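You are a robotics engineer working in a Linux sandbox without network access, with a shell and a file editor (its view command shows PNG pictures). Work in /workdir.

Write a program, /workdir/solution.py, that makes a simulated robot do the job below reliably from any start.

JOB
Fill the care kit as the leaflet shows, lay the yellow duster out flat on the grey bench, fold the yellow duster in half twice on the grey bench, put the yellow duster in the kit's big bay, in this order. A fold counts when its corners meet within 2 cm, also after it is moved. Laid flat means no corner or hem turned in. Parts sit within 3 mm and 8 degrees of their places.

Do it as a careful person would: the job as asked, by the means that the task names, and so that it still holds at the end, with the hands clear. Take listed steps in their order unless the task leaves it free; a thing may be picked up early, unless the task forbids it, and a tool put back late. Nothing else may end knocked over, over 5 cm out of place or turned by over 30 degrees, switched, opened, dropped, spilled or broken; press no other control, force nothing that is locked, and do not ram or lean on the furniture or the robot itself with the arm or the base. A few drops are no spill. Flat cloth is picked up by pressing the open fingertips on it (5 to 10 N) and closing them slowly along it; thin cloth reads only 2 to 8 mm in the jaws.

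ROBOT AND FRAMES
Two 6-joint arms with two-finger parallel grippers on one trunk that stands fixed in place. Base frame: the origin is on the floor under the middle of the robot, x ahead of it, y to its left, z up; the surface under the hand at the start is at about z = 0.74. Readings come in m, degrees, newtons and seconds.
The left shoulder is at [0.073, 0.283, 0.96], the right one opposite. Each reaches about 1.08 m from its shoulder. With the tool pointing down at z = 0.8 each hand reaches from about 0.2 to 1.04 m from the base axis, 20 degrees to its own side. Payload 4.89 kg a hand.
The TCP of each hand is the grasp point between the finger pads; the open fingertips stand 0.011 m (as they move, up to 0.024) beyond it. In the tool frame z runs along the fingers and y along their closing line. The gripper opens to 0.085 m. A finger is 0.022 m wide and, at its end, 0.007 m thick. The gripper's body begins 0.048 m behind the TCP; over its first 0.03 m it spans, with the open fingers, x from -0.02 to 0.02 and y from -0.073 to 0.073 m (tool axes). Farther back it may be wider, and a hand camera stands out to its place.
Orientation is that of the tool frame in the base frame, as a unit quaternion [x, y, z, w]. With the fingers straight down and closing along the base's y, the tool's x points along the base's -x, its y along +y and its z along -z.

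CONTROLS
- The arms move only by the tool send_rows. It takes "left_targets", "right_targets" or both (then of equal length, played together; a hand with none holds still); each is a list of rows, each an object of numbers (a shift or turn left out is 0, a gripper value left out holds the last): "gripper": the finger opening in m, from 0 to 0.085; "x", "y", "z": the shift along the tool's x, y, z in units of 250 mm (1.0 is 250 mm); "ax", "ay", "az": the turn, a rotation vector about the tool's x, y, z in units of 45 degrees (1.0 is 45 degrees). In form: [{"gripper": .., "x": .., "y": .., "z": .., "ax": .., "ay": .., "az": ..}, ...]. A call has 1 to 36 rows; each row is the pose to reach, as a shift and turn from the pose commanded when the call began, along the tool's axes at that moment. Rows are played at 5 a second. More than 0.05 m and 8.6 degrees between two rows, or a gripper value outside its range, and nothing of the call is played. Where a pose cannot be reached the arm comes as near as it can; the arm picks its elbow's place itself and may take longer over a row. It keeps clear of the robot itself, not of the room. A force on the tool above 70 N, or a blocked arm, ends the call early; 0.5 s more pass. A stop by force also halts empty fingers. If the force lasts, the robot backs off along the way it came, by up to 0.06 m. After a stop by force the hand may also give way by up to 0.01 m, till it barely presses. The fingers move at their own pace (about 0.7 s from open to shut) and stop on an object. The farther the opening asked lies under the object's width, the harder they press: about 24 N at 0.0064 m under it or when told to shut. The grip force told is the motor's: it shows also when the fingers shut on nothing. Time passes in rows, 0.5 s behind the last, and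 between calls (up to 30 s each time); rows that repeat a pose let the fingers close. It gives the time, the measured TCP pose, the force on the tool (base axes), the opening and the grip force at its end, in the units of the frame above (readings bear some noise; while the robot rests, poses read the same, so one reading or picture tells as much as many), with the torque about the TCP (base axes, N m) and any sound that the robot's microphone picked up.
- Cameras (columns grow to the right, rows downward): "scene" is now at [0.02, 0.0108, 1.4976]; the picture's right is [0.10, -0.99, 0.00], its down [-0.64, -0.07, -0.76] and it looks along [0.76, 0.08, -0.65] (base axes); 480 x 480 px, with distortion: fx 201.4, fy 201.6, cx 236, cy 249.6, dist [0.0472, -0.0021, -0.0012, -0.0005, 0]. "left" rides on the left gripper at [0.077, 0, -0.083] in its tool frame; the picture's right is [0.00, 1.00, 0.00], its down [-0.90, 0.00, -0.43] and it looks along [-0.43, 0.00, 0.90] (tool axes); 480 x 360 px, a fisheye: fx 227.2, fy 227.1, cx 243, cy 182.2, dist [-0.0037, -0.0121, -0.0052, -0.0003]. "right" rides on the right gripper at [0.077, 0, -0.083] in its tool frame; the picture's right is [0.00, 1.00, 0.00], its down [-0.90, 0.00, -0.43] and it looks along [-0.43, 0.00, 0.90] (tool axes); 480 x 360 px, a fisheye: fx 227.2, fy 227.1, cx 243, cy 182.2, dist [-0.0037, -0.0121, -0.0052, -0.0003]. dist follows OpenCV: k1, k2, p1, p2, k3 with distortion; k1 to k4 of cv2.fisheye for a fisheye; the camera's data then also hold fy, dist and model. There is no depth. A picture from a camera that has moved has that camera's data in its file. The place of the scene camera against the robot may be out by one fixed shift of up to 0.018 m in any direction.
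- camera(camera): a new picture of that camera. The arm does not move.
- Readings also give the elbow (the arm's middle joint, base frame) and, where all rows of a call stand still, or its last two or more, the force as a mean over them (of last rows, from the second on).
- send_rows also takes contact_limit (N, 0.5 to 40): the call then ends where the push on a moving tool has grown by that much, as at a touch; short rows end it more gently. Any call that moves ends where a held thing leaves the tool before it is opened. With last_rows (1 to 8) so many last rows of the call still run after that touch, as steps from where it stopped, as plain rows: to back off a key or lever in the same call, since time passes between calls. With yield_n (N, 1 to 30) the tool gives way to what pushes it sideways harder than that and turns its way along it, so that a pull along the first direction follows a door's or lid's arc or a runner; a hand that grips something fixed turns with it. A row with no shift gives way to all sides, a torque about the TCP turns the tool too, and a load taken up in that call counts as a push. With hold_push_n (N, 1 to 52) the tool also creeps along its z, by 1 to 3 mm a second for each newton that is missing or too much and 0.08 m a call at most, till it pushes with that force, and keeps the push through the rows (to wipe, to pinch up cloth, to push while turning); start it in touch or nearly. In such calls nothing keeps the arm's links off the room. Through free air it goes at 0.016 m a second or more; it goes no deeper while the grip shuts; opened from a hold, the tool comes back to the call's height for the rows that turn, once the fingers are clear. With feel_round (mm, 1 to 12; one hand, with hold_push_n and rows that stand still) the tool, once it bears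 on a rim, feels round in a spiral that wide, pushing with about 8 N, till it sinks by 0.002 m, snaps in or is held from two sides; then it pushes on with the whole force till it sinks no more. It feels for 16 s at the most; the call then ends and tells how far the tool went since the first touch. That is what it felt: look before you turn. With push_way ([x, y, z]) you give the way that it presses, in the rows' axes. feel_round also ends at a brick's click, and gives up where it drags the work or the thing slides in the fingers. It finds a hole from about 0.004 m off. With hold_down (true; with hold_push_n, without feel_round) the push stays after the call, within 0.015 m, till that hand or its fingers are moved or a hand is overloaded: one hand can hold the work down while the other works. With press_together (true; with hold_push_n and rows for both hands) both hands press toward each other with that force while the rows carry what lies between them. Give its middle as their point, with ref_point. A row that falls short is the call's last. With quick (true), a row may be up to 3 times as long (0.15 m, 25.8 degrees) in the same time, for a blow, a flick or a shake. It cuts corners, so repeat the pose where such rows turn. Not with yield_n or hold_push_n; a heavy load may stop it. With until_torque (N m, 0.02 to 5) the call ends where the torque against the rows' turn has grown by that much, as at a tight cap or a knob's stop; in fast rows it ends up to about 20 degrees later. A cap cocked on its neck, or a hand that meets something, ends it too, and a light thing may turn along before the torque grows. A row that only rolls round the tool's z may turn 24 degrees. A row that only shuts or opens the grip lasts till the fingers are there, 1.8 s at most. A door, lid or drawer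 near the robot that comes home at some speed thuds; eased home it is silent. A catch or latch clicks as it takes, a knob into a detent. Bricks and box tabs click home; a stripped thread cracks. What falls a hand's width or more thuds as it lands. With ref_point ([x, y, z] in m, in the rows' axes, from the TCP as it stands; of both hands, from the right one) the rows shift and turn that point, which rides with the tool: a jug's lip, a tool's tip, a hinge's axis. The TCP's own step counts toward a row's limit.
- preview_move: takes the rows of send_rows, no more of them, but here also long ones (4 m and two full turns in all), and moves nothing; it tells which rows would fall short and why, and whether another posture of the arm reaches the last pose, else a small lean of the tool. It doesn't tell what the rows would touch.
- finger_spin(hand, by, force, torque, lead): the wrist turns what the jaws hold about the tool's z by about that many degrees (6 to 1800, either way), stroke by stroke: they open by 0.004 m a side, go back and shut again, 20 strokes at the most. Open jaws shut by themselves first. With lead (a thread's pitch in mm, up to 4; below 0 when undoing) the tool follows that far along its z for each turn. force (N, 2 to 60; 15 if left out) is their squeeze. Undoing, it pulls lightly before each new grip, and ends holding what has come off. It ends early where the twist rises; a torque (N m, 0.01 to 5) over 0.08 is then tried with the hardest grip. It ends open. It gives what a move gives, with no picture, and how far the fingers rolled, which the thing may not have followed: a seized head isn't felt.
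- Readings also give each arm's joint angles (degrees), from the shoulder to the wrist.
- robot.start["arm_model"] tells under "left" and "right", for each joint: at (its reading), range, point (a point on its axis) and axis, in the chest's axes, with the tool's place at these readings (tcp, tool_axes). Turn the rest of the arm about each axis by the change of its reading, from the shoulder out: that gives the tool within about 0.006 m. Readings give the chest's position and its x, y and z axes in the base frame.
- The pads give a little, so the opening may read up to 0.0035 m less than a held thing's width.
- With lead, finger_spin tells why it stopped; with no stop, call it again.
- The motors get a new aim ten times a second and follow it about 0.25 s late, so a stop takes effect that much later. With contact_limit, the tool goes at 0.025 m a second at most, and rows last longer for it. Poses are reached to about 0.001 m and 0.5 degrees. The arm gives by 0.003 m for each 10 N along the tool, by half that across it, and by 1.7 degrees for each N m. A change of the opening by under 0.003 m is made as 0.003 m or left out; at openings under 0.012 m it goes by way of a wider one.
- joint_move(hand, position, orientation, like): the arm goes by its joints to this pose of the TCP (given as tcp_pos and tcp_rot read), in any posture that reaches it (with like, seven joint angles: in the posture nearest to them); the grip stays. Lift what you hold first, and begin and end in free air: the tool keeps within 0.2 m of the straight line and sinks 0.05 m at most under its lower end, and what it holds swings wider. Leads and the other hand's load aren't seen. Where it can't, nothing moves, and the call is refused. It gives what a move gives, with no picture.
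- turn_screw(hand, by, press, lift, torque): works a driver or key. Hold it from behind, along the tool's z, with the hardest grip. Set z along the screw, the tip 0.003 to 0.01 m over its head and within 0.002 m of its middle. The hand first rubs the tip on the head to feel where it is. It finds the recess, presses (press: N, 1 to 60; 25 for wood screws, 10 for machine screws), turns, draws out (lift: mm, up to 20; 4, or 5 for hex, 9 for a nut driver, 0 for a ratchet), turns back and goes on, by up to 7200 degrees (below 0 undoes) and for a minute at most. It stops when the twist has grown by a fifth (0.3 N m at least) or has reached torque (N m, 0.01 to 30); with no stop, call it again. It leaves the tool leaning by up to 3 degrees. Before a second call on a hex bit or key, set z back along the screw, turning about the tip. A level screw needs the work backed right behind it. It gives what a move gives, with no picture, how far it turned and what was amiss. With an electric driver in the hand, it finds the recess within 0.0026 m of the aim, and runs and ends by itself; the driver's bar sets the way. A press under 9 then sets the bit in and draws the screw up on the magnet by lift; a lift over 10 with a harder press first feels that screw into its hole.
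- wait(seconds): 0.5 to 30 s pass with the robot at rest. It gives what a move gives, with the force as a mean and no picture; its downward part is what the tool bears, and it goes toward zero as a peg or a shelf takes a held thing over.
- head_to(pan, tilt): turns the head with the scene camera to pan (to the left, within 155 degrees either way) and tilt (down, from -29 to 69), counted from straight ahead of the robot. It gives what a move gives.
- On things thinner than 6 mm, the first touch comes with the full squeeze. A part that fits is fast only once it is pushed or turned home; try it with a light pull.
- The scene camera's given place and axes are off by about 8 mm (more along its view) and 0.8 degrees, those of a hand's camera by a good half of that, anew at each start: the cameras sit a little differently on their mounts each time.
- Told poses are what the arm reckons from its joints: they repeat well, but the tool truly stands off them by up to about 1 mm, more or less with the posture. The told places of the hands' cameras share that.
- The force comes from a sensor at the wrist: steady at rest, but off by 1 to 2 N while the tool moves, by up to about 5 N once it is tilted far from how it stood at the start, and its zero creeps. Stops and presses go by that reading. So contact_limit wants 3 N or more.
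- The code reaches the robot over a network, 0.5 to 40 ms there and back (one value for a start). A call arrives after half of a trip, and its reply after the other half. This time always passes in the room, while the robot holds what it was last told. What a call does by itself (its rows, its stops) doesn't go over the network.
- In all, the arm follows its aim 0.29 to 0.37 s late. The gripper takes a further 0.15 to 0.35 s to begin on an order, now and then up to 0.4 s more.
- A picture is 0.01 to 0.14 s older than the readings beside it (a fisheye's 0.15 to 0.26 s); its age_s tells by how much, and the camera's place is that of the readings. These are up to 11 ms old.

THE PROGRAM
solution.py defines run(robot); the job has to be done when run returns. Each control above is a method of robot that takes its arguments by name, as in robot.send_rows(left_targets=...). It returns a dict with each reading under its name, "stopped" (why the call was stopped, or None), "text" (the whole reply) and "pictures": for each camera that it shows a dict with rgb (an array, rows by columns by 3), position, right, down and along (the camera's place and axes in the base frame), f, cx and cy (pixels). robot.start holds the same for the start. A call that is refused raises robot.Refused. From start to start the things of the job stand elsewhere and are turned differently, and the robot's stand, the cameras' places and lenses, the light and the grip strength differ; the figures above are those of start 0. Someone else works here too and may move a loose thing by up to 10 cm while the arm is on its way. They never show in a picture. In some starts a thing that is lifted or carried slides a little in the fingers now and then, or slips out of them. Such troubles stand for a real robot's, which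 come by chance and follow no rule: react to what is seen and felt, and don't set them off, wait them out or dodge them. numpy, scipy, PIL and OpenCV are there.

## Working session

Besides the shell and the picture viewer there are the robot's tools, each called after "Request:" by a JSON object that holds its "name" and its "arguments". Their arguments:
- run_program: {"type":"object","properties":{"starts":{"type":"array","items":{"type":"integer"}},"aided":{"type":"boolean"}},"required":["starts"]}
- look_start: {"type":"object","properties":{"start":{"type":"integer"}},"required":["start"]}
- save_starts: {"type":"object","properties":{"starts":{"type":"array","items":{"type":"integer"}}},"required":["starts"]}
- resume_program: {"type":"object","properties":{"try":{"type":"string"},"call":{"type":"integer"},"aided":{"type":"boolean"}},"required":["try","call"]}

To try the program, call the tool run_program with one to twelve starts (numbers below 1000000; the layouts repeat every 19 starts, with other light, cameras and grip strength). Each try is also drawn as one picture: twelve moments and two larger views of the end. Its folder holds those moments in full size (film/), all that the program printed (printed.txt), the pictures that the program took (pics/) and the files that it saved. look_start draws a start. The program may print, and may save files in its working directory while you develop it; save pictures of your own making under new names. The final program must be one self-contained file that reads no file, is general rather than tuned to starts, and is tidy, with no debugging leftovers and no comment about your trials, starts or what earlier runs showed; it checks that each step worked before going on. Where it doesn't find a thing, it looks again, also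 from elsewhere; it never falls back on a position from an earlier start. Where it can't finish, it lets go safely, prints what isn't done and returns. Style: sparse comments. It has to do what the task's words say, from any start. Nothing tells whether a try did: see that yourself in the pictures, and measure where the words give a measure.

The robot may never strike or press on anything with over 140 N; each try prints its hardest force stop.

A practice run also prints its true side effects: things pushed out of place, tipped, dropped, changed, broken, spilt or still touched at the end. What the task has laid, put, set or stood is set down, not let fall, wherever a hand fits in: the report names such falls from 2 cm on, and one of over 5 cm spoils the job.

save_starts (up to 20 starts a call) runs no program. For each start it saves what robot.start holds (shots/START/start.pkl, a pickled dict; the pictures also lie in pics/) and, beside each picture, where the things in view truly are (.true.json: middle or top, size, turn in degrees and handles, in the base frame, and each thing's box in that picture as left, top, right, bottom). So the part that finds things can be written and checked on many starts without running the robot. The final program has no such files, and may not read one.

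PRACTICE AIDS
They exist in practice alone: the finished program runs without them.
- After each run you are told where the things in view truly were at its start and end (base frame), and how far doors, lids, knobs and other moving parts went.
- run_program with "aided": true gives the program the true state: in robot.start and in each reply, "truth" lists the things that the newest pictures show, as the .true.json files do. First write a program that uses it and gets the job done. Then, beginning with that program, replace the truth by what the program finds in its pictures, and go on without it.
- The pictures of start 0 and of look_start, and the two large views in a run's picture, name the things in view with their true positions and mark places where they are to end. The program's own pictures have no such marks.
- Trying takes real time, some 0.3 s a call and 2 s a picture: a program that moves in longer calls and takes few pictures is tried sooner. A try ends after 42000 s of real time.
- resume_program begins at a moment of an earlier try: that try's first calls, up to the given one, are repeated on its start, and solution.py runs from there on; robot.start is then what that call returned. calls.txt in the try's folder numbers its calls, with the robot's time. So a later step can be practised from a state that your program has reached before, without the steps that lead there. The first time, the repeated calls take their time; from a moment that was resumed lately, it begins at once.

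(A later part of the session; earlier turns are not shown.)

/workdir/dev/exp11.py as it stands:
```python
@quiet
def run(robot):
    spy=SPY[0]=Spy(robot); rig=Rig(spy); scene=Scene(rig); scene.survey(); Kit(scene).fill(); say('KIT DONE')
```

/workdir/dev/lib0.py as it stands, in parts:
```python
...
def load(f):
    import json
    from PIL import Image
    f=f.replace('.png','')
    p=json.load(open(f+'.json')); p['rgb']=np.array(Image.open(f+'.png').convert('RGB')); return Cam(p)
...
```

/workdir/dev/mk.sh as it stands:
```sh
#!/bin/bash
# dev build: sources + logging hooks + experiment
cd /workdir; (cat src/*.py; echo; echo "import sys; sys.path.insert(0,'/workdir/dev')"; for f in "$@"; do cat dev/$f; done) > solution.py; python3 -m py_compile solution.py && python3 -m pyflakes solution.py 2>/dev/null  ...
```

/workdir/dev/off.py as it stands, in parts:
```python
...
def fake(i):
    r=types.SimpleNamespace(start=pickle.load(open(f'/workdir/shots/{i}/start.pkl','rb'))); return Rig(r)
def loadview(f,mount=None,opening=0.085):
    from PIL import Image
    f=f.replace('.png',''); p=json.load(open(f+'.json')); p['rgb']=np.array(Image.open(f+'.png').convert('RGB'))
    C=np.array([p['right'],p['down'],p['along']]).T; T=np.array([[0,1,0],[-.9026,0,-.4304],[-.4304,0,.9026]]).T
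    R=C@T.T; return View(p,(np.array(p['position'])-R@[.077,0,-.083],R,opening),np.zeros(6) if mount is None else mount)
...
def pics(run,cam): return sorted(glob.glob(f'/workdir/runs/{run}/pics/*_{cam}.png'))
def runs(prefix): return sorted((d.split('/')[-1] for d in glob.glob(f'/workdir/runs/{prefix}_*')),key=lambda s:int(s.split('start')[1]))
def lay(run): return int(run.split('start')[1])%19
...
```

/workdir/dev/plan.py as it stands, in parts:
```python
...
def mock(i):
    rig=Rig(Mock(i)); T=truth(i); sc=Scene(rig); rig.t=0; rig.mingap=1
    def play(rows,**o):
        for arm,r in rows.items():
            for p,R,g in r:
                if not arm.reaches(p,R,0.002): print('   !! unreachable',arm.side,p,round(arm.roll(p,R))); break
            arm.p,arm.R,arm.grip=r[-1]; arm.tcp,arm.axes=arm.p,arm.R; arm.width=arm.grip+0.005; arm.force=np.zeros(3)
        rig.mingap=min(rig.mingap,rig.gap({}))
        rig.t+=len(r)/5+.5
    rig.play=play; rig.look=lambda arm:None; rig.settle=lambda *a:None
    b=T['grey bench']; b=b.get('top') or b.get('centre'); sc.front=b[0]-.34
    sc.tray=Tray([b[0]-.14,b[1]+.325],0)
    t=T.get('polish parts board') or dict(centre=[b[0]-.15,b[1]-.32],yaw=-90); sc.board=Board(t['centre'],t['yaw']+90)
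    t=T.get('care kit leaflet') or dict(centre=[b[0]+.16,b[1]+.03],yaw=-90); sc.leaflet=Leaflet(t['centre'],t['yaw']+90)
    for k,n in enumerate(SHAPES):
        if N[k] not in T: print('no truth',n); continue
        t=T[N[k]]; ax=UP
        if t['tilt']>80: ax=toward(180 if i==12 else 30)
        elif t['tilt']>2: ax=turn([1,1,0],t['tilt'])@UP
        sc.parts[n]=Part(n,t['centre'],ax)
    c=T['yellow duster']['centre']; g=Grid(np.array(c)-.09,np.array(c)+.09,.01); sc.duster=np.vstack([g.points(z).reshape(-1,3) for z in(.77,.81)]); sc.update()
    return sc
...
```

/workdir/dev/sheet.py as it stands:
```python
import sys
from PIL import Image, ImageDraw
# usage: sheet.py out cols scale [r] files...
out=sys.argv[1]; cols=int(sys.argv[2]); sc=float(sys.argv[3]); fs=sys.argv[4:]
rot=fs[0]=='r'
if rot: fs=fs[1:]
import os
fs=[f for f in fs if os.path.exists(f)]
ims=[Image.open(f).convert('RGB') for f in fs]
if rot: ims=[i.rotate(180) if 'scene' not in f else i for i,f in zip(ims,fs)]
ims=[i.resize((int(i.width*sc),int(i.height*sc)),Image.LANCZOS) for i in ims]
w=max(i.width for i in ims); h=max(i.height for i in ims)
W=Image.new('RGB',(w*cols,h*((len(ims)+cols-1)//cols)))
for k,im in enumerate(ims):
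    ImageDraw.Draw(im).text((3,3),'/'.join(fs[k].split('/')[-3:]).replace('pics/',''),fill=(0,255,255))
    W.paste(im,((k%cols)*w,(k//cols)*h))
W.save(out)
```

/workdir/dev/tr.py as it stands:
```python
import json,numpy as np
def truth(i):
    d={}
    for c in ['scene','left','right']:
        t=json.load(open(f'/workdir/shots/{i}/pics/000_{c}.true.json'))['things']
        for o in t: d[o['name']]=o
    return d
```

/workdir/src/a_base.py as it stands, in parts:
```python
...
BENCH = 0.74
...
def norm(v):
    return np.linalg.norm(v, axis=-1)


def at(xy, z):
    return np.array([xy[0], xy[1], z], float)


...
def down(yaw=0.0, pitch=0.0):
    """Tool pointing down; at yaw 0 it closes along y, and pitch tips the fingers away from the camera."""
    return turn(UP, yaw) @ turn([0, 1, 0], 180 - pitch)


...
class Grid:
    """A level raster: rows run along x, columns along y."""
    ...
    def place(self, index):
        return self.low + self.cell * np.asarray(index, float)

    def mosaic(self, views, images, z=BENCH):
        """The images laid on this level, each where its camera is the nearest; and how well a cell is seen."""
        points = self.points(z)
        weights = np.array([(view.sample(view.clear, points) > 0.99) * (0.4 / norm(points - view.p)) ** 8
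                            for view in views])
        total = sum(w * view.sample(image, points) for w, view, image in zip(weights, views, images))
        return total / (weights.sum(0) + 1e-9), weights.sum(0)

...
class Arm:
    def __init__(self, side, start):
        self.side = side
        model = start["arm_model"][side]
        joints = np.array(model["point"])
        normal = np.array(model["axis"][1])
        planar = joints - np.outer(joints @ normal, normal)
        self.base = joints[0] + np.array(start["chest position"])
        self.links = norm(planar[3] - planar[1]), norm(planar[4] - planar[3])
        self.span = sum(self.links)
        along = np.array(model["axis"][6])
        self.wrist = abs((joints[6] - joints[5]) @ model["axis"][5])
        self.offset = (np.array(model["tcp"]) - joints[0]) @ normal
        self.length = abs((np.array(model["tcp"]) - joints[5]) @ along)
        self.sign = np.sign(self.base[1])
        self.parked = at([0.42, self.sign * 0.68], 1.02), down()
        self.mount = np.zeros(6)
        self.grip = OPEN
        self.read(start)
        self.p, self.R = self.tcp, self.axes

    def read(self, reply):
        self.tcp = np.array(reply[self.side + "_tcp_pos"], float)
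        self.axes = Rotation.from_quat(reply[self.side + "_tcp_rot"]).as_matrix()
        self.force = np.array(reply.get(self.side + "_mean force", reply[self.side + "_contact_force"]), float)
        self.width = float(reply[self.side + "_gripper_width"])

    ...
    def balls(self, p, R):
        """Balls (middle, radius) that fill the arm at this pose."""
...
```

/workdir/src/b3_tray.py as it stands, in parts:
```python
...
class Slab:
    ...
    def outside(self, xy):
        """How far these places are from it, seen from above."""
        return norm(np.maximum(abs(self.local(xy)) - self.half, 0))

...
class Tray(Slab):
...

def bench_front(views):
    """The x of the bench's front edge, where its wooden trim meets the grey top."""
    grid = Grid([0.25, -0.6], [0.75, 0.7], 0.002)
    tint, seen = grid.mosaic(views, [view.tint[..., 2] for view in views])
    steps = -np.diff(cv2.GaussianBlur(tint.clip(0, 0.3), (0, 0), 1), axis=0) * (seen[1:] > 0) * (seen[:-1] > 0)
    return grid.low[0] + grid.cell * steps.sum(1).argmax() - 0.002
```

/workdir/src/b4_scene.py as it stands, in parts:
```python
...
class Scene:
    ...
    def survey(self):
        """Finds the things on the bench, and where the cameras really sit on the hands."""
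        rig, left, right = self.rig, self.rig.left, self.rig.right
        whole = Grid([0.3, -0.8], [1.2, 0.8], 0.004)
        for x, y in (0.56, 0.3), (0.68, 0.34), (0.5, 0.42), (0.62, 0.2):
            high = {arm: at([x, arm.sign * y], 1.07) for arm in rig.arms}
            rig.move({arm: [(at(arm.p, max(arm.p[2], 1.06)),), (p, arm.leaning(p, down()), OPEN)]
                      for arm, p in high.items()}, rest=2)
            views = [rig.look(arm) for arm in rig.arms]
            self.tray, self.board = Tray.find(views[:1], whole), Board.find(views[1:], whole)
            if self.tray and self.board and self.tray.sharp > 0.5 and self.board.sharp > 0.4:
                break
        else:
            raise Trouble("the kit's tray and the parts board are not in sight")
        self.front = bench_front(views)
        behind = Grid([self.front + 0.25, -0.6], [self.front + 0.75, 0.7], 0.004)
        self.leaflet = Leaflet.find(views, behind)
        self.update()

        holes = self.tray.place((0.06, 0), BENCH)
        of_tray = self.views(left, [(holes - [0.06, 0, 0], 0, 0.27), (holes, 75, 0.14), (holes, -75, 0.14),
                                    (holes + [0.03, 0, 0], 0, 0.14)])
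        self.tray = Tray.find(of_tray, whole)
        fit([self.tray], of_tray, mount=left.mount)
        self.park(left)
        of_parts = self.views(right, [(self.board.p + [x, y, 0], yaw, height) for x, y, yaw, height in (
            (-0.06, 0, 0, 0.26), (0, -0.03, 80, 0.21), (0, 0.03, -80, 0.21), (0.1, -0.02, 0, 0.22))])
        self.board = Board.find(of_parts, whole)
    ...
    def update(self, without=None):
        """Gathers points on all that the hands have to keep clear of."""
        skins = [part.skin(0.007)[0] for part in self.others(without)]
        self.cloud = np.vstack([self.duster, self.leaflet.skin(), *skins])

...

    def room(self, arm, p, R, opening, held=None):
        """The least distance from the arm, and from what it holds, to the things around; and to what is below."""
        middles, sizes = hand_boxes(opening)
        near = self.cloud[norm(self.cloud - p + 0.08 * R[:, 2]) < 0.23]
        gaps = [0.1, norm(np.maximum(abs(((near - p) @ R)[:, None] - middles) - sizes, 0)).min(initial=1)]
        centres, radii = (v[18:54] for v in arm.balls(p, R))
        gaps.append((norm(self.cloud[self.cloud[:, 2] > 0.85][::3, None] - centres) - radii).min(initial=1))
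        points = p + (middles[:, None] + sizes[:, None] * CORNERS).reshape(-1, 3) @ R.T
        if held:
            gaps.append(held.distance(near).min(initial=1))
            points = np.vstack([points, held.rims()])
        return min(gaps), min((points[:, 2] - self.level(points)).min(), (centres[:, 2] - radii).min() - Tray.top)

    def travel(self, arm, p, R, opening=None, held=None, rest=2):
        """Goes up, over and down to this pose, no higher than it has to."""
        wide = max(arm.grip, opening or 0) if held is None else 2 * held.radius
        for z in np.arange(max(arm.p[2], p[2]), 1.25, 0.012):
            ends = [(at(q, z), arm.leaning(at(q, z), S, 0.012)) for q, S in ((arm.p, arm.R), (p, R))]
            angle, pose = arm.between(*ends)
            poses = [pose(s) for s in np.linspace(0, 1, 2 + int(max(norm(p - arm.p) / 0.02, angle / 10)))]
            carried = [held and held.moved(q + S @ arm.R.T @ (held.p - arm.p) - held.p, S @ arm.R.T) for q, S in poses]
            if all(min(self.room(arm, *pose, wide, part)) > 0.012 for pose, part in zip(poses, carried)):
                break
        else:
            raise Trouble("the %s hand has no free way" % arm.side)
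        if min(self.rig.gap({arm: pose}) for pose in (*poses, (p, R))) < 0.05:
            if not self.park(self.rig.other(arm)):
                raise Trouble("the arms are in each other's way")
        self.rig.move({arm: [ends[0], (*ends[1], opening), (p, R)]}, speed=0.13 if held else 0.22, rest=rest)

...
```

View /workdir/dev/a.png

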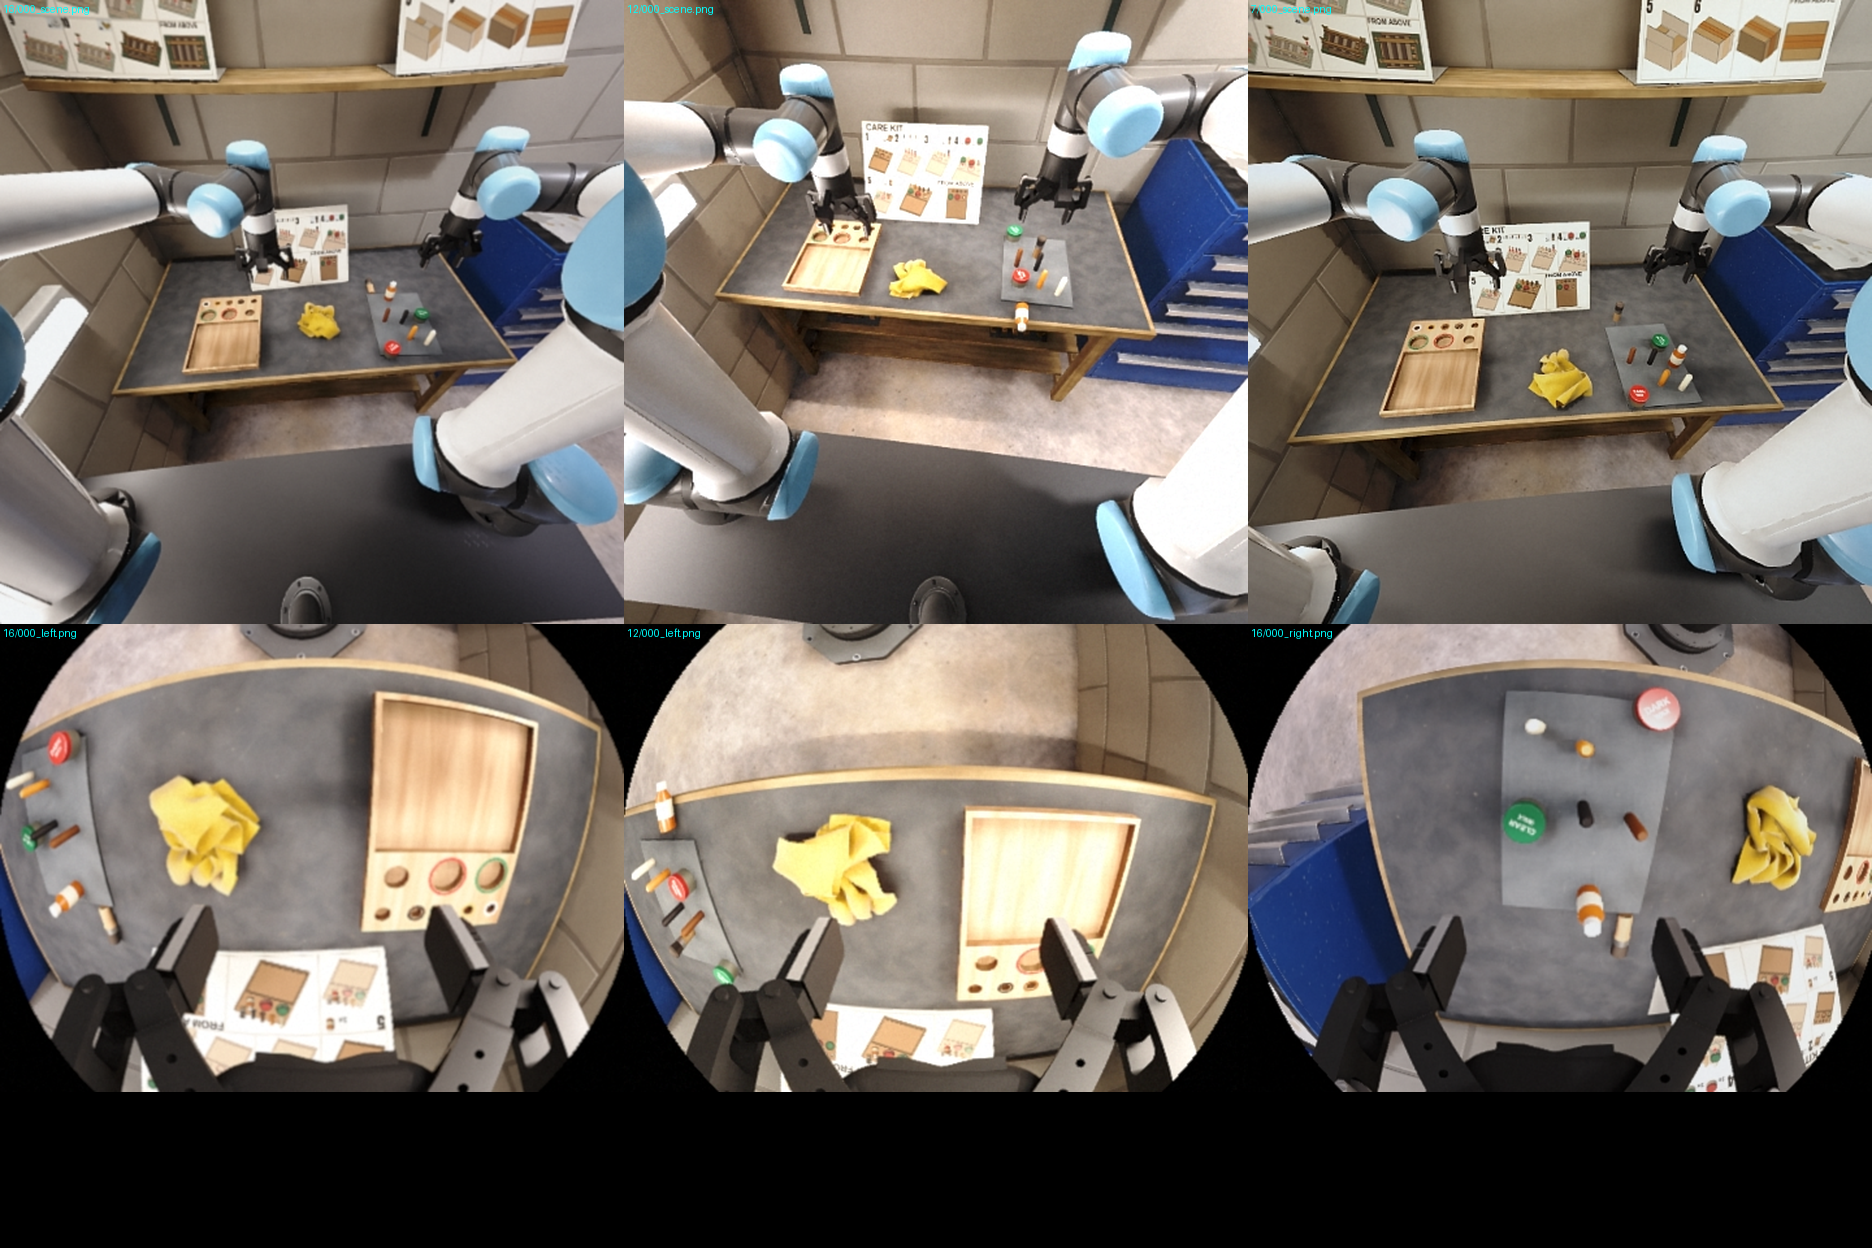

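```bash
cd /workdir/dev && cat > t.py <<'E'
from off import *
def ray(f,uv):
    p=json.load(open(f+'.json')); K=np.array([[p['f'],0,p['cx']],[0,p['fy'],p['cy']],[0,0,1]]); u=np.array([[uv]],float)/1.3
    if 'scene' in f: q=cv2.undistortPoints(u,K,np.array(p['dist']))[0,0]
    else: q=cv2.fisheye.undistortPoints(u,K,np.array(p['dist']))[0,0]
    return np.array(p['position']),q[0]*np.array(p['right'])+q[1]*np.array(p['down'])+np.array(p['along'])
def hit(f,uv,k,v,b):
    o,d=ray('/workdir/shots/'+f,uv); return o+d*(v-o[k])/d[k]-[*b,0]
b16,b12,b7=(.745,-.09),(.895,.11),(.695,-.04)
print('wall',hit('12/pics/000_left',(1078-624,700-624),2,0,b12),hit('12/pics/000_left',(1078-624,760-624),2,0,b12),hit('16/pics/000_left',(457,655-624),2,0,b16))
for x in (.35,.38):
  print('shelf back',hit('7/pics/000_scene',(1520-1248,70),0,.695+x,b7), 'bracket',hit('7/pics/000_scene',(1672-1248,143),0,.695+x,b7))
for z in (1.35,1.4,1.45): print('shelf front',hit('7/pics/000_scene',(1520-1248,88),2,z,b7),hit('7/pics/000_scene',(1823-1248,84),2,z,b7),hit('16/pics/000_scene',(565,68),2,z,b16))
for z in (.8,.9,1.0): print('chest top corner',hit('12/pics/000_scene',(1178-624,140),2,z,b12),hit('7/pics/000_scene',(1722-1248,226),2,z,b7),hit('7/pics/000_scene',(1815-1248,292),2,z,b7))
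print('chest foot',hit('12/pics/000_scene',(1100-624,380),2,0.1,b12))
rig=fake(16); L=rig.left
for p in ([.42,.68],[.45,.5],[.45,.42],[.74,.33],[.4,.3]):
    c,r=L.balls(at(p,1.02),down()); print(p,[(round((c[k:k+9,1]+r[k:k+9]).max(),3)) for k in range(0,81,9)])
print(L.base,L.offset,rig.right.offset,rig.right.base)
E
python3 t.py
```

```text
wall [-0.551   0.6984  0.    ] [-0.3113  0.7136  0.    ] [-0.6244  0.6889  0.    ]
shelf back [0.35   0.065  1.3515] bracket [ 0.35   -0.4004  1.1763]
shelf back [0.38   0.0659 1.3476] bracket [ 0.38   -0.413   1.1674]
shelf front [0.1403 0.0615 1.35  ] [ 0.0704 -0.563   1.35  ] [ 0.2296 -0.7459  1.35  ]
shelf front [-0.1667  0.0514  1.4   ] [-0.2106 -0.3404  1.4   ] [-0.1445 -0.4258  1.4   ]
shelf front [-0.4737  0.0412  1.45  ] [-0.4915 -0.1177  1.45  ] [-0.5186 -0.1058  1.45  ]
chest top corner [ 0.6875 -0.965   0.8   ] [ 0.4906 -0.7921  0.8   ] [ 0.0333 -0.905   0.8   ]
chest top corner [ 0.4528 -0.8363  0.9   ] [ 0.3191 -0.6713  0.9   ] [-0.0714 -0.7677  0.9   ]
chest top corner [ 0.2181 -0.7076  1.    ] [ 0.1475 -0.5505  1.    ] [-0.1761 -0.6304  1.    ]
chest foot [-0.1359 -0.8108  0.1   ]
[0.42, 0.68] [np.float64(0.403), np.float64(0.445), np.float64(0.725), np.float64(0.734), np.float64(0.722), np.float64(0.722), np.float64(0.755), np.float64(0.705), np.float64(0.698)]
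[0.45, 0.5] [np.float64(0.367), np.float64(0.433), np.float64(0.608), np.float64(0.622), np.float64(0.542), np.float64(0.542), np.float64(0.575), np.float64(0.525), np.float64(0.518)]
[0.45, 0.42] [np.float64(0.355), np.float64(0.447), np.float64(0.557), np.float64(0.572), np.float64(0.462), np.float64(0.462), np.float64(0.495), np.float64(0.445), np.float64(0.438)]
[0.74, 0.33] [np.float64(0.36), np.float64(0.497), np.float64(0.502), np.float64(0.519), np.float64(0.372), np.float64(0.372), np.float64(0.405), np.float64(0.355), np.float64(0.348)]
[0.4, 0.3] [np.float64(0.347), np.float64(0.479), np.float64(0.475), np.float64(0.492), np.float64(0.342), np.float64(0.342), np.float64(0.375), np.float64(0.325), np.float64(0.318)]
[0.0599 0.42   0.96  ] -0.13409303 0.13393295000000002 [ 0.0599 -0.42    0.96  ]
```

```bash
cd /workdir && python3 - <<'E'
s=open('src/a_base.py').read()
s=s.replace("at([0.42, self.sign * 0.68], 1.02), down()","at([0.42, 0.38 if self.sign > 0 else -0.68], 1.02), down()")
open('src/a_base.py','w').write(s)
s=open('src/b3_tray.py').read()
old=s[s.index("def bench_front(views):"):]
new='''def bench_edges(views, tray):
    """The x of the bench's front edge and the y of its left end, where the wooden trim meets the grey top."""
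    grid = Grid([0.25, -0.6], [1.0, 1.0], 0.002)
    tint, seen = grid.mosaic(views, [view.tint[..., 2] for view in views])
    valid = cv2.erode(np.uint8((seen > 0) & (tray.outside(grid.xy) > 0.02)), np.ones((7, 7)))
    along_x, along_y = np.gradient(cv2.GaussianBlur(tint.clip(0, 0.3), (0, 0), 1)) * valid
    front = along_x.sum(1).argmin()
    end = (along_y[front:].sum(0) * (grid.xy[0, :, 1] > tray.p[1])).argmax()
    return grid.place((front, end)) + [-0.003, 0.003]
'''
s=s.replace(old,new)
open('src/b3_tray.py','w').write(s)
s=open('src/b4_scene.py').read()
s=s.replace("self.front = bench_front(views)","self.front, self.end = bench_edges(views, self.tray)").replace("(0.5, 0.42)","(0.5, 0.38)")
s=s.replace("""        self.update()

        holes =""","""        left.parked = at([0.42, min(0.5, self.end - 0.17)], 1.02), down()
        self.update()

        holes =""")
s=s.replace("""        centres, radii = (v[18:54] for v in arm.balls(p, R))
        gaps.append((norm(self.cloud[self.cloud[:, 2] > 0.85][::3, None] - centres) - radii).min(initial=1))
""","""        centres, radii = arm.balls(p, R)
        gaps.append(self.walls(centres, radii))
        centres, radii = centres[18:54], radii[18:54]
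        gaps.append((norm(self.cloud[self.cloud[:, 2] > 0.85][::3, None] - centres) - radii).min(initial=1))
""")
s=s.replace('''    def room(self, arm''','''    def walls(self, centres, radii):
        """How far these balls stay from the wall at the bench's left end and from the shelf over its back."""
        shelf = norm(np.maximum([self.front + 0.43, 1.28] - centres[:, ::2], 0))
        return (np.minimum(self.end + 0.03 - centres[:, 1], shelf) - radii).min()

    def room(self, arm''')
open('src/b4_scene.py','w').write(s)
s=open('dev/plan.py').read()
s=s.replace("sc.front=b[0]-.34","sc.front=b[0]-.34; sc.end=b[1]+.64; rig.left.parked=at([.42,min(.5,sc.end-.17)],1.02),down()")
open('dev/plan.py','w').write(s)
E
cd dev; cat > t.py <<'E'
from off import *
for r in runs('023'):
    T=truth(lay(r)); b=T['grey bench']['top']; tray=Tray([b[0]-.14,b[1]+.325],0)
    L,R=pics(r,'left'),pics(r,'right')
    print(r,bench_edges([loadview(L[1]),loadview(R[1])],tray)-[b[0]-.34,b[1]+.64],bench_edges([loadview(f) for f in L[1:]+R[1:]],tray)-[b[0]-.34,b[1]+.64])
E
python3 t.py; (python3 plan.py 7 16 2 0 1 10 > /tmp/p1.txt 2>&1 & python3 plan.py 17 9 11 6 15 12 > /tmp/p2.txt 2>&1; wait); cat /tmp/p1.txt /tmp/p2.txt | grep -v " l .*IN"
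```

```text
023_start19 [ 0.002 -0.011] [ 0.004 -0.011]
023_start20 [-0.002 -0.003] [ 0.    -0.001]
023_start21 [ 0.002 -0.007] [ 0.002 -0.009]
023_start24 [-0.004 -0.003] [-0.002 -0.001]
023_start25 [0.    0.003] [0.    0.005]
023_start26 [-0.006  0.001] [-0.006  0.001]
023_start29 [-0.006 -0.001] [-0.004 -0.001]
023_start31 [-0.002 -0.001] [-0.002 -0.001]
023_start32 [ 0.    -0.011] [ 0.    -0.009]
023_start34 [ 0.004 -0.009] [ 0.004 -0.011]
023_start35 [ 0.    -0.011] [-0.002 -0.011]
023_start37 [ 0.008 -0.003] [ 0.006 -0.001]
== layout 7
  sim 188 cpu 3 mingap 0.091
== layout 16
  brush r y30 l0 o53 w24 brush: the right hand has no free way
LOST brush
  sim 92 cpu 2 mingap 0.095
== layout 2
  red tin l y-1 l12 o74 w28 -> SET [0.62 0.17 0.76] y-15 l15
  sim 200 cpu 3 mingap 0.094
== layout 0
  red tin l y-1 l11 o74 w28 -> SET [ 0.62 -0.06  0.76] y-60 l15
  bottle r y-150 l0 o58 w32 bottle: the right hand has no free way
LOST bottle
  sim 172 cpu 4 mingap 0.186
== layout 1
  bottle r y30 l0 o58 w32 -> SET [0.82 0.05 0.76] y90 l0
  bottle l y-90 l42 o58 w26 -> SET [0.82 0.05 0.78] y75 l48
  sim 223 cpu 4 mingap 0.213
== layout 10
  brush r y30 l0 o53 w32 brush: the right hand has no free way
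LOST brush
  sim 93 cpu 2 mingap 0.121
== layout 17
  black stick r y0 l0 o40 w32 -> SET [0.76 0.09 0.78] y30 l0
  brush r y-30 l0 o53 w31 -> SET [0.84 0.03 0.78] y15 l0
  green tin r y60 l0 o74 w31 -> SET [0.69 0.17 0.76] y30 l0
  bottle r y0 l0 o58 w32 -> SET [0.78 0.08 0.78] y30 l0
  sim 279 cpu 5 mingap 0.049
== layout 9
  green tin r y60 l0 o74 w31 -> SET [0.78 0.09 0.76] y30 l0
  sim 213 cpu 3 mingap 0.129
== layout 11
  green tin r y-1 l13 o74 w32 -> SET [0.76 0.09 0.76] y30 l0
  red tin l y-1 l11 o74 w28 -> SET [ 0.54 -0.2   0.76] y-45 l15
  sim 220 cpu 4 mingap 0.054
== layout 6
  brush r y0 l0 o53 w32 -> SET [0.78 0.09 0.78] y30 l0
  green tin r y-1 l15 o74 w32 -> SET [0.76 0.11 0.76] y30 l0
  bottle r y0 l0 o58 w32 -> SET [0.77 0.11 0.78] y30 l0
  sim 264 cpu 4 mingap 0.147
== layout 15
  bottle r y30 l0 o58 w32 bottle: the right hand has no free way
LOST bottle
  sim 157 cpu 3 mingap 0.175
== layout 12
  bottle l y-0 l52 o58 w32 -> SET [ 0.6  -0.07  0.78] y-0 l38
  sim 200 cpu 3 mingap 0.091
```

```bash
cd /workdir && python3 - <<'E'
s=open('src/b4_scene.py').read()
s=s.replace('''        """Goes up, over and down to this pose, no higher than it has to."""''','''        """Goes to this pose on the free level that asks for the least way up or down."""''')
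s=s.replace("""        for z in np.arange(max(arm.p[2], p[2]), 1.25, 0.012):
""","""        levels = max(arm.p[2], p[2]) + 0.012 * np.arange(-20, 25)
        for z in sorted(levels[levels > BENCH], key=lambda z: abs(z - arm.p[2]) + abs(z - p[2]) - 0.1 * z):
""")
open('src/b4_scene.py','w').write(s)
E
cd dev; (python3 plan.py 16 0 10 > /tmp/p1.txt 2>&1 & python3 plan.py 15 7 > /tmp/p2.txt 2>&1; wait); cat /tmp/p1.txt /tmp/p2.txt | grep -v " l .*IN"; cd ..; dev/mk.sh kitlog.py exp11.py
```

```text
== layout 16
  brush r y30 l0 o53 w24 -> SET [0.74 0.05 0.75] y135 l0
  brush l y135 l42 o53 w32 -> SET [0.74 0.05 0.78] y-15 l48
  green tin r y0 l0 o74 w32 -> SET [0.65 0.06 0.76] y30 l0
  bottle r y0 l0 o58 w32 -> SET [0.68 0.06 0.78] y30 l0
  sim 276 cpu 5 mingap 0.095
== layout 0
  red tin l y-1 l11 o74 w28 -> SET [ 0.62 -0.06  0.76] y-60 l15
  bottle r y-150 l0 o58 w32 -> SET [ 0.64 -0.04  0.76] y90 l0
  bottle l y-90 l42 o58 w32 -> SET [0.75 0.27 0.78] y-15 l48
  sim 242 cpu 5 mingap 0.186
== layout 10
  brush r y30 l0 o53 w32 -> SET [0.68 0.14 0.75] y90 l0
  brush l y90 l42 o53 w19 -> SET [0.68 0.14 0.78] y-15 l48
  red tin l y-1 l14 o74 w32 -> SET [0.55 0.12 0.76] y-45 l0
  sim 243 cpu 5 mingap 0.092
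== layout 15
  bottle r y30 l0 o58 w32 -> SET [0.74 0.11 0.76] y90 l0
  bottle l y-90 l42 o58 w27 -> SET [0.74 0.11 0.78] y-90 l48
  sim 224 cpu 4 mingap 0.175
== layout 7
  sim 188 cpu 3 mingap 0.091
```

Request:
{"name": "run_program", "arguments": {"starts": [21], "aided": true}}

```text
start 21: the program ran to its end; ended at 323 s after 160 calls; force stops 0; side effects: none; picture: runs/028_start21/film.png
truly, at the start (base frame, m): green wax tin middle [0.511, -0.24, 0.766], turned 22.0 degrees; red wax tin middle [0.444, -0.337, 0.764], turned 176.0 degrees; oil bottle middle [0.732, -0.236, 0.79], turned -5.0 degrees; cream filler stick middle [0.514, -0.383, 0.783], turned -76.0 degrees; orange filler stick middle [0.52, -0.326, 0.783], turned -76.0 degrees; brown filler stick middle [0.586, -0.238, 0.783], turned -76.0 degrees; black filler stick middle [0.591, -0.3, 0.783], turned -76.0 degrees; round wax brush middle [0.699, -0.319, 0.788], turned 16.0 degrees; yellow duster middle [0.604, -0.014, 0.762], its own corners [[0.658, 0.052, 0.741], [0.701, -0.037, 0.741], [0.585, 0.015, 0.797], [0.57, 0.09, 0.741]], 20% lying open; grey bench top [0.745, 0.01, 0.74], turned -90.0 degrees; kit's big bay top [0.544, 0.335, 0.746], turned -90.0 degrees; care kit tray middle [0.605, 0.335, 0.751], turned -90.0 degrees; polish parts board middle [0.601, -0.298, 0.744], turned -76.0 degrees; care kit leaflet middle [0.915, 0.045, 0.873], turned -95.0 degrees
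truly, at the end (base frame, m): green wax tin middle [0.511, -0.24, 0.766], turned 22.0 degrees; red wax tin middle [0.444, -0.337, 0.764], turned 176.0 degrees; oil bottle middle [0.732, -0.236, 0.79], turned -5.0 degrees; cream filler stick middle [0.738, 0.432, 0.781], turned 14.0 degrees; orange filler stick middle [0.738, 0.387, 0.781], turned -1.0 degrees; brown filler stick middle [0.737, 0.341, 0.781], turned -60.0 degrees; black filler stick middle [0.719, 0.323, 0.77], turned -145.0 degrees; round wax brush middle [0.699, -0.319, 0.788], turned 16.0 degrees; yellow duster middle [0.604, -0.014, 0.762], its own corners [[0.658, 0.052, 0.741], [0.701, -0.037, 0.741], [0.585, 0.015, 0.797], [0.57, 0.09, 0.741]], 20% lying open; grey bench top [0.745, 0.01, 0.74], turned -90.0 degrees; kit's big bay top [0.544, 0.336, 0.746], turned -90.0 degrees; polish parts board middle [0.601, -0.298, 0.744], turned -76.0 degrees; care kit tray middle [0.605, 0.336, 0.751], turned -90.0 degrees; care kit leaflet middle [0.915, 0.045, 0.873], turned -95.0 degrees
```

```bash
cd /workdir && cat runs/028_start21/log.txt | cut -c1-260 | head -90 | tail -n +9
```

```text
[21 40s 49r] TAKE cream stick left [ 0.514 -0.384  0.783] yaw -75 lean 15 open 0.04 worth 0.026
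[30 64s 70r]   took w 0.0159 mark 0.87 err [-0.7, -0.1, 0.1] tilt 0/0
[30 64s 70r] INSERT yaw 15 lean 15
[33 74s 83r]   hold mark 0.37 in hand [1.8, 0.0, 33.3] err [-0.7, -1.0, 0.7] tilt 0/0 w 0.0159
[33 74s 83r]   tray went 1.4 0.99
[35 77s 87r]   lower True foot 22.1 [-0.4  0.6  0.6]
   [36] send_rows: the left tool went since the first touch: [0.0006, 0.0004, -0.0154] | stopped in row 4 (left hand): it sank and bears again, or is held from two sides; the commanded pose is now the measured one
[37 81s 95r]   lower True foot 6.8 [-0.2  0.2  1.2]
[42 87s 102r]   home True mark 0.46 [-0.2, 0.3, 0.9] err [0.3, 0.3, 0.9] tilt 0/0
[42 87s 102r] TAKE orange stick left [ 0.5201 -0.3268  0.7831] yaw -0 lean 0 open 0.04 worth 0.032
[49 100s 116r]   took w 0.0159 mark 0.62 err [-0.3, 0.4, 0.0] tilt 0/0
[49 100s 116r] INSERT yaw 75 lean 0
[52 109s 130r]   hold mark 0.62 in hand [0.3, 0.0, 29.6] err [-0.4, -0.6, -0.2] tilt 0/0 w 0.0159
[52 109s 130r]   tray went 1.2 0.97
[54 113s 135r]   lower False foot 18.0 [-0.2  0.1  0.2]
[56 115s 139r]   lower True foot 6.0 [-0.5  0.4  1.2]
[61 122s 147r]   home True mark 0.40 [0.4, -0.0, -0.2] err [-0.0, -0.5, -0.2] tilt 0/0
[61 122s 148r] TAKE brown stick left [ 0.5861 -0.2382  0.7831] yaw 45 lean 0 open 0.04 worth 0.031
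[68 134s 162r]   took w 0.0159 mark 0.90 err [-0.1, 1.1, -0.1] tilt 0/0
[68 134s 162r] INSERT yaw 60 lean 0
[70 142s 174r]   hold mark 0.48 in hand [4.2, -0.0, 31.9] err [-1.4, -2.9, -2.4] tilt 1/1 w 0.0159
[70 142s 174r]   tray went 0.2 0.97
[72 145s 179r]   lower False foot 18.0 [-0.2 -0.3  2.4]
   [73] send_rows: the left tool went since the first touch: [-0.003, -0.0029, -0.0165] | stopped in row 4 (left hand): it sank and bears again, or is held from two sides; the commanded pose is now the measured one
[74 154s 195r]   lower False foot 2.0 [-0.4  0.1  3.6]
[79 160s 203r]   home True mark 0.41 [-0.3, 0.2, -1.1] err [0.7, 0.8, -1.1] tilt 0/0
[79 160s 203r] TAKE black stick left [ 0.5915 -0.301   0.783 ] yaw 0 lean 0 open 0.04 worth 0.032
[86 172s 216r]   took w 0.0159 mark 0.70 err [0.2, 0.1, -0.1] tilt 0/0
[86 172s 216r] INSERT yaw -60 lean 0
[88 180s 228r]   hold mark 0.36 in hand [3.9, -0.0, 32.4] err [-2.4, 3.3, -3.3] tilt 1/0 w 0.0159
[88 180s 228r]   tray went 0.6 0.96
[90 183s 233r]   lower False foot 17.9 [1.5 0.1 3.5]
black stick: it did not find its hole
[90 183s 233r] ABANDON
[92 185s 236r]   lower True foot 18.9 [0.3 0.3 0.8]
[96 191s 244r] SEEK black stick [0.7392 0.2928 0.8264]
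Traceback (most recent call last):
  File "/workdir/dev/dbg.py", line 7, in run
    try: f(robot)
         ~^^^^^^^
  File "solution.py", line 1281, in run
    spy=SPY[0]=Spy(robot); rig=Rig(spy); scene=Scene(rig); scene.survey(); Kit(scene).fill(); say('KIT DONE')
                                                                           ~~~~~~~~~~~~~~~^^
  File "solution.py", line 955, in fill
    self.bring_home(name)
    ~~~~~~~~~~~~~~~^^^^^^
  File "solution.py", line 999, in bring_home
    self.seek(name, last)
    ~~~~~~~~~^^^^^^^^^^^^
  File "solution.py", line 1263, in g
    r=f(self,*a,**k)
  File "solution.py", line 1029, in seek
    raise Lost("the %s is nowhere to be seen" % name)
<run_path>.Lost: the black stick is nowhere to be seen
```

```bash
cd /workdir && ls runs/028_start21/pics | grep png | tr '\n' ' '; P=runs/028_start21/pics; python3 dev/sheet.py dev/a.png 2 2 r $(ls $P/*_left.png | sed -n '9p;13p;17p;21p')
```

```text
000_left.png 000_right.png 000_scene.png 002_left.png 003_right.png 006_left.png 008_left.png 011_left.png 013_left.png 018_right.png 021_right.png 024_right.png 026_right.png 032_left.png 035_left.png 042_left.png 053_left.png 056_left.png 059_left.png 066_left.png 077_left.png 079_left.png 083_left.png 088_left.png 098_left.png 101_left.png 104_left.png 109_left.png 120_left.png 122_left.png 125_left.png 127_left.png 129_left.png 132_left.png 134_left.png 136_left.png 139_left.png 141_left.png 143_left.png 145_left.png 148_left.png 150_left.png 152_left.png 155_left.png 157_left.png 159_left.png 161_left.png 164_left.png 166_right.png 168_right.png 170_right.png 173_right.png 175_right.png 177_right.png 179_right.png 182_right.png 184_right.png 186_right.png 188_right.png 191_right.png 
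```

```bash
cd /workdir && P=runs/028_start21/pics; python3 dev/sheet.py dev/a.png 2 2 r $P/042_left.png $P/066_left.png $P/088_left.png $P/109_left.png; sed -n 28,45p runs/028_start21/calls.txt | tr '\n' ';'
```

```text
28 61.3 s camera;29 63.1 s send_rows;30 63.9 s send_rows;31 71.9 s send_rows;32 73.6 s send_rows;33 73.6 s camera;34 75.2 s send_rows;35 76.8 s send_rows;36 80.1 s send_rows;37 81.4 s send_rows;38 82.4 s wait;39 83.2 s send_rows;40 84.7 s send_rows;41 87.4 s send_rows;42 87.4 s camera;43 92.8 s send_rows;44 92.8 s camera;45 94.6 s send_rows;
```

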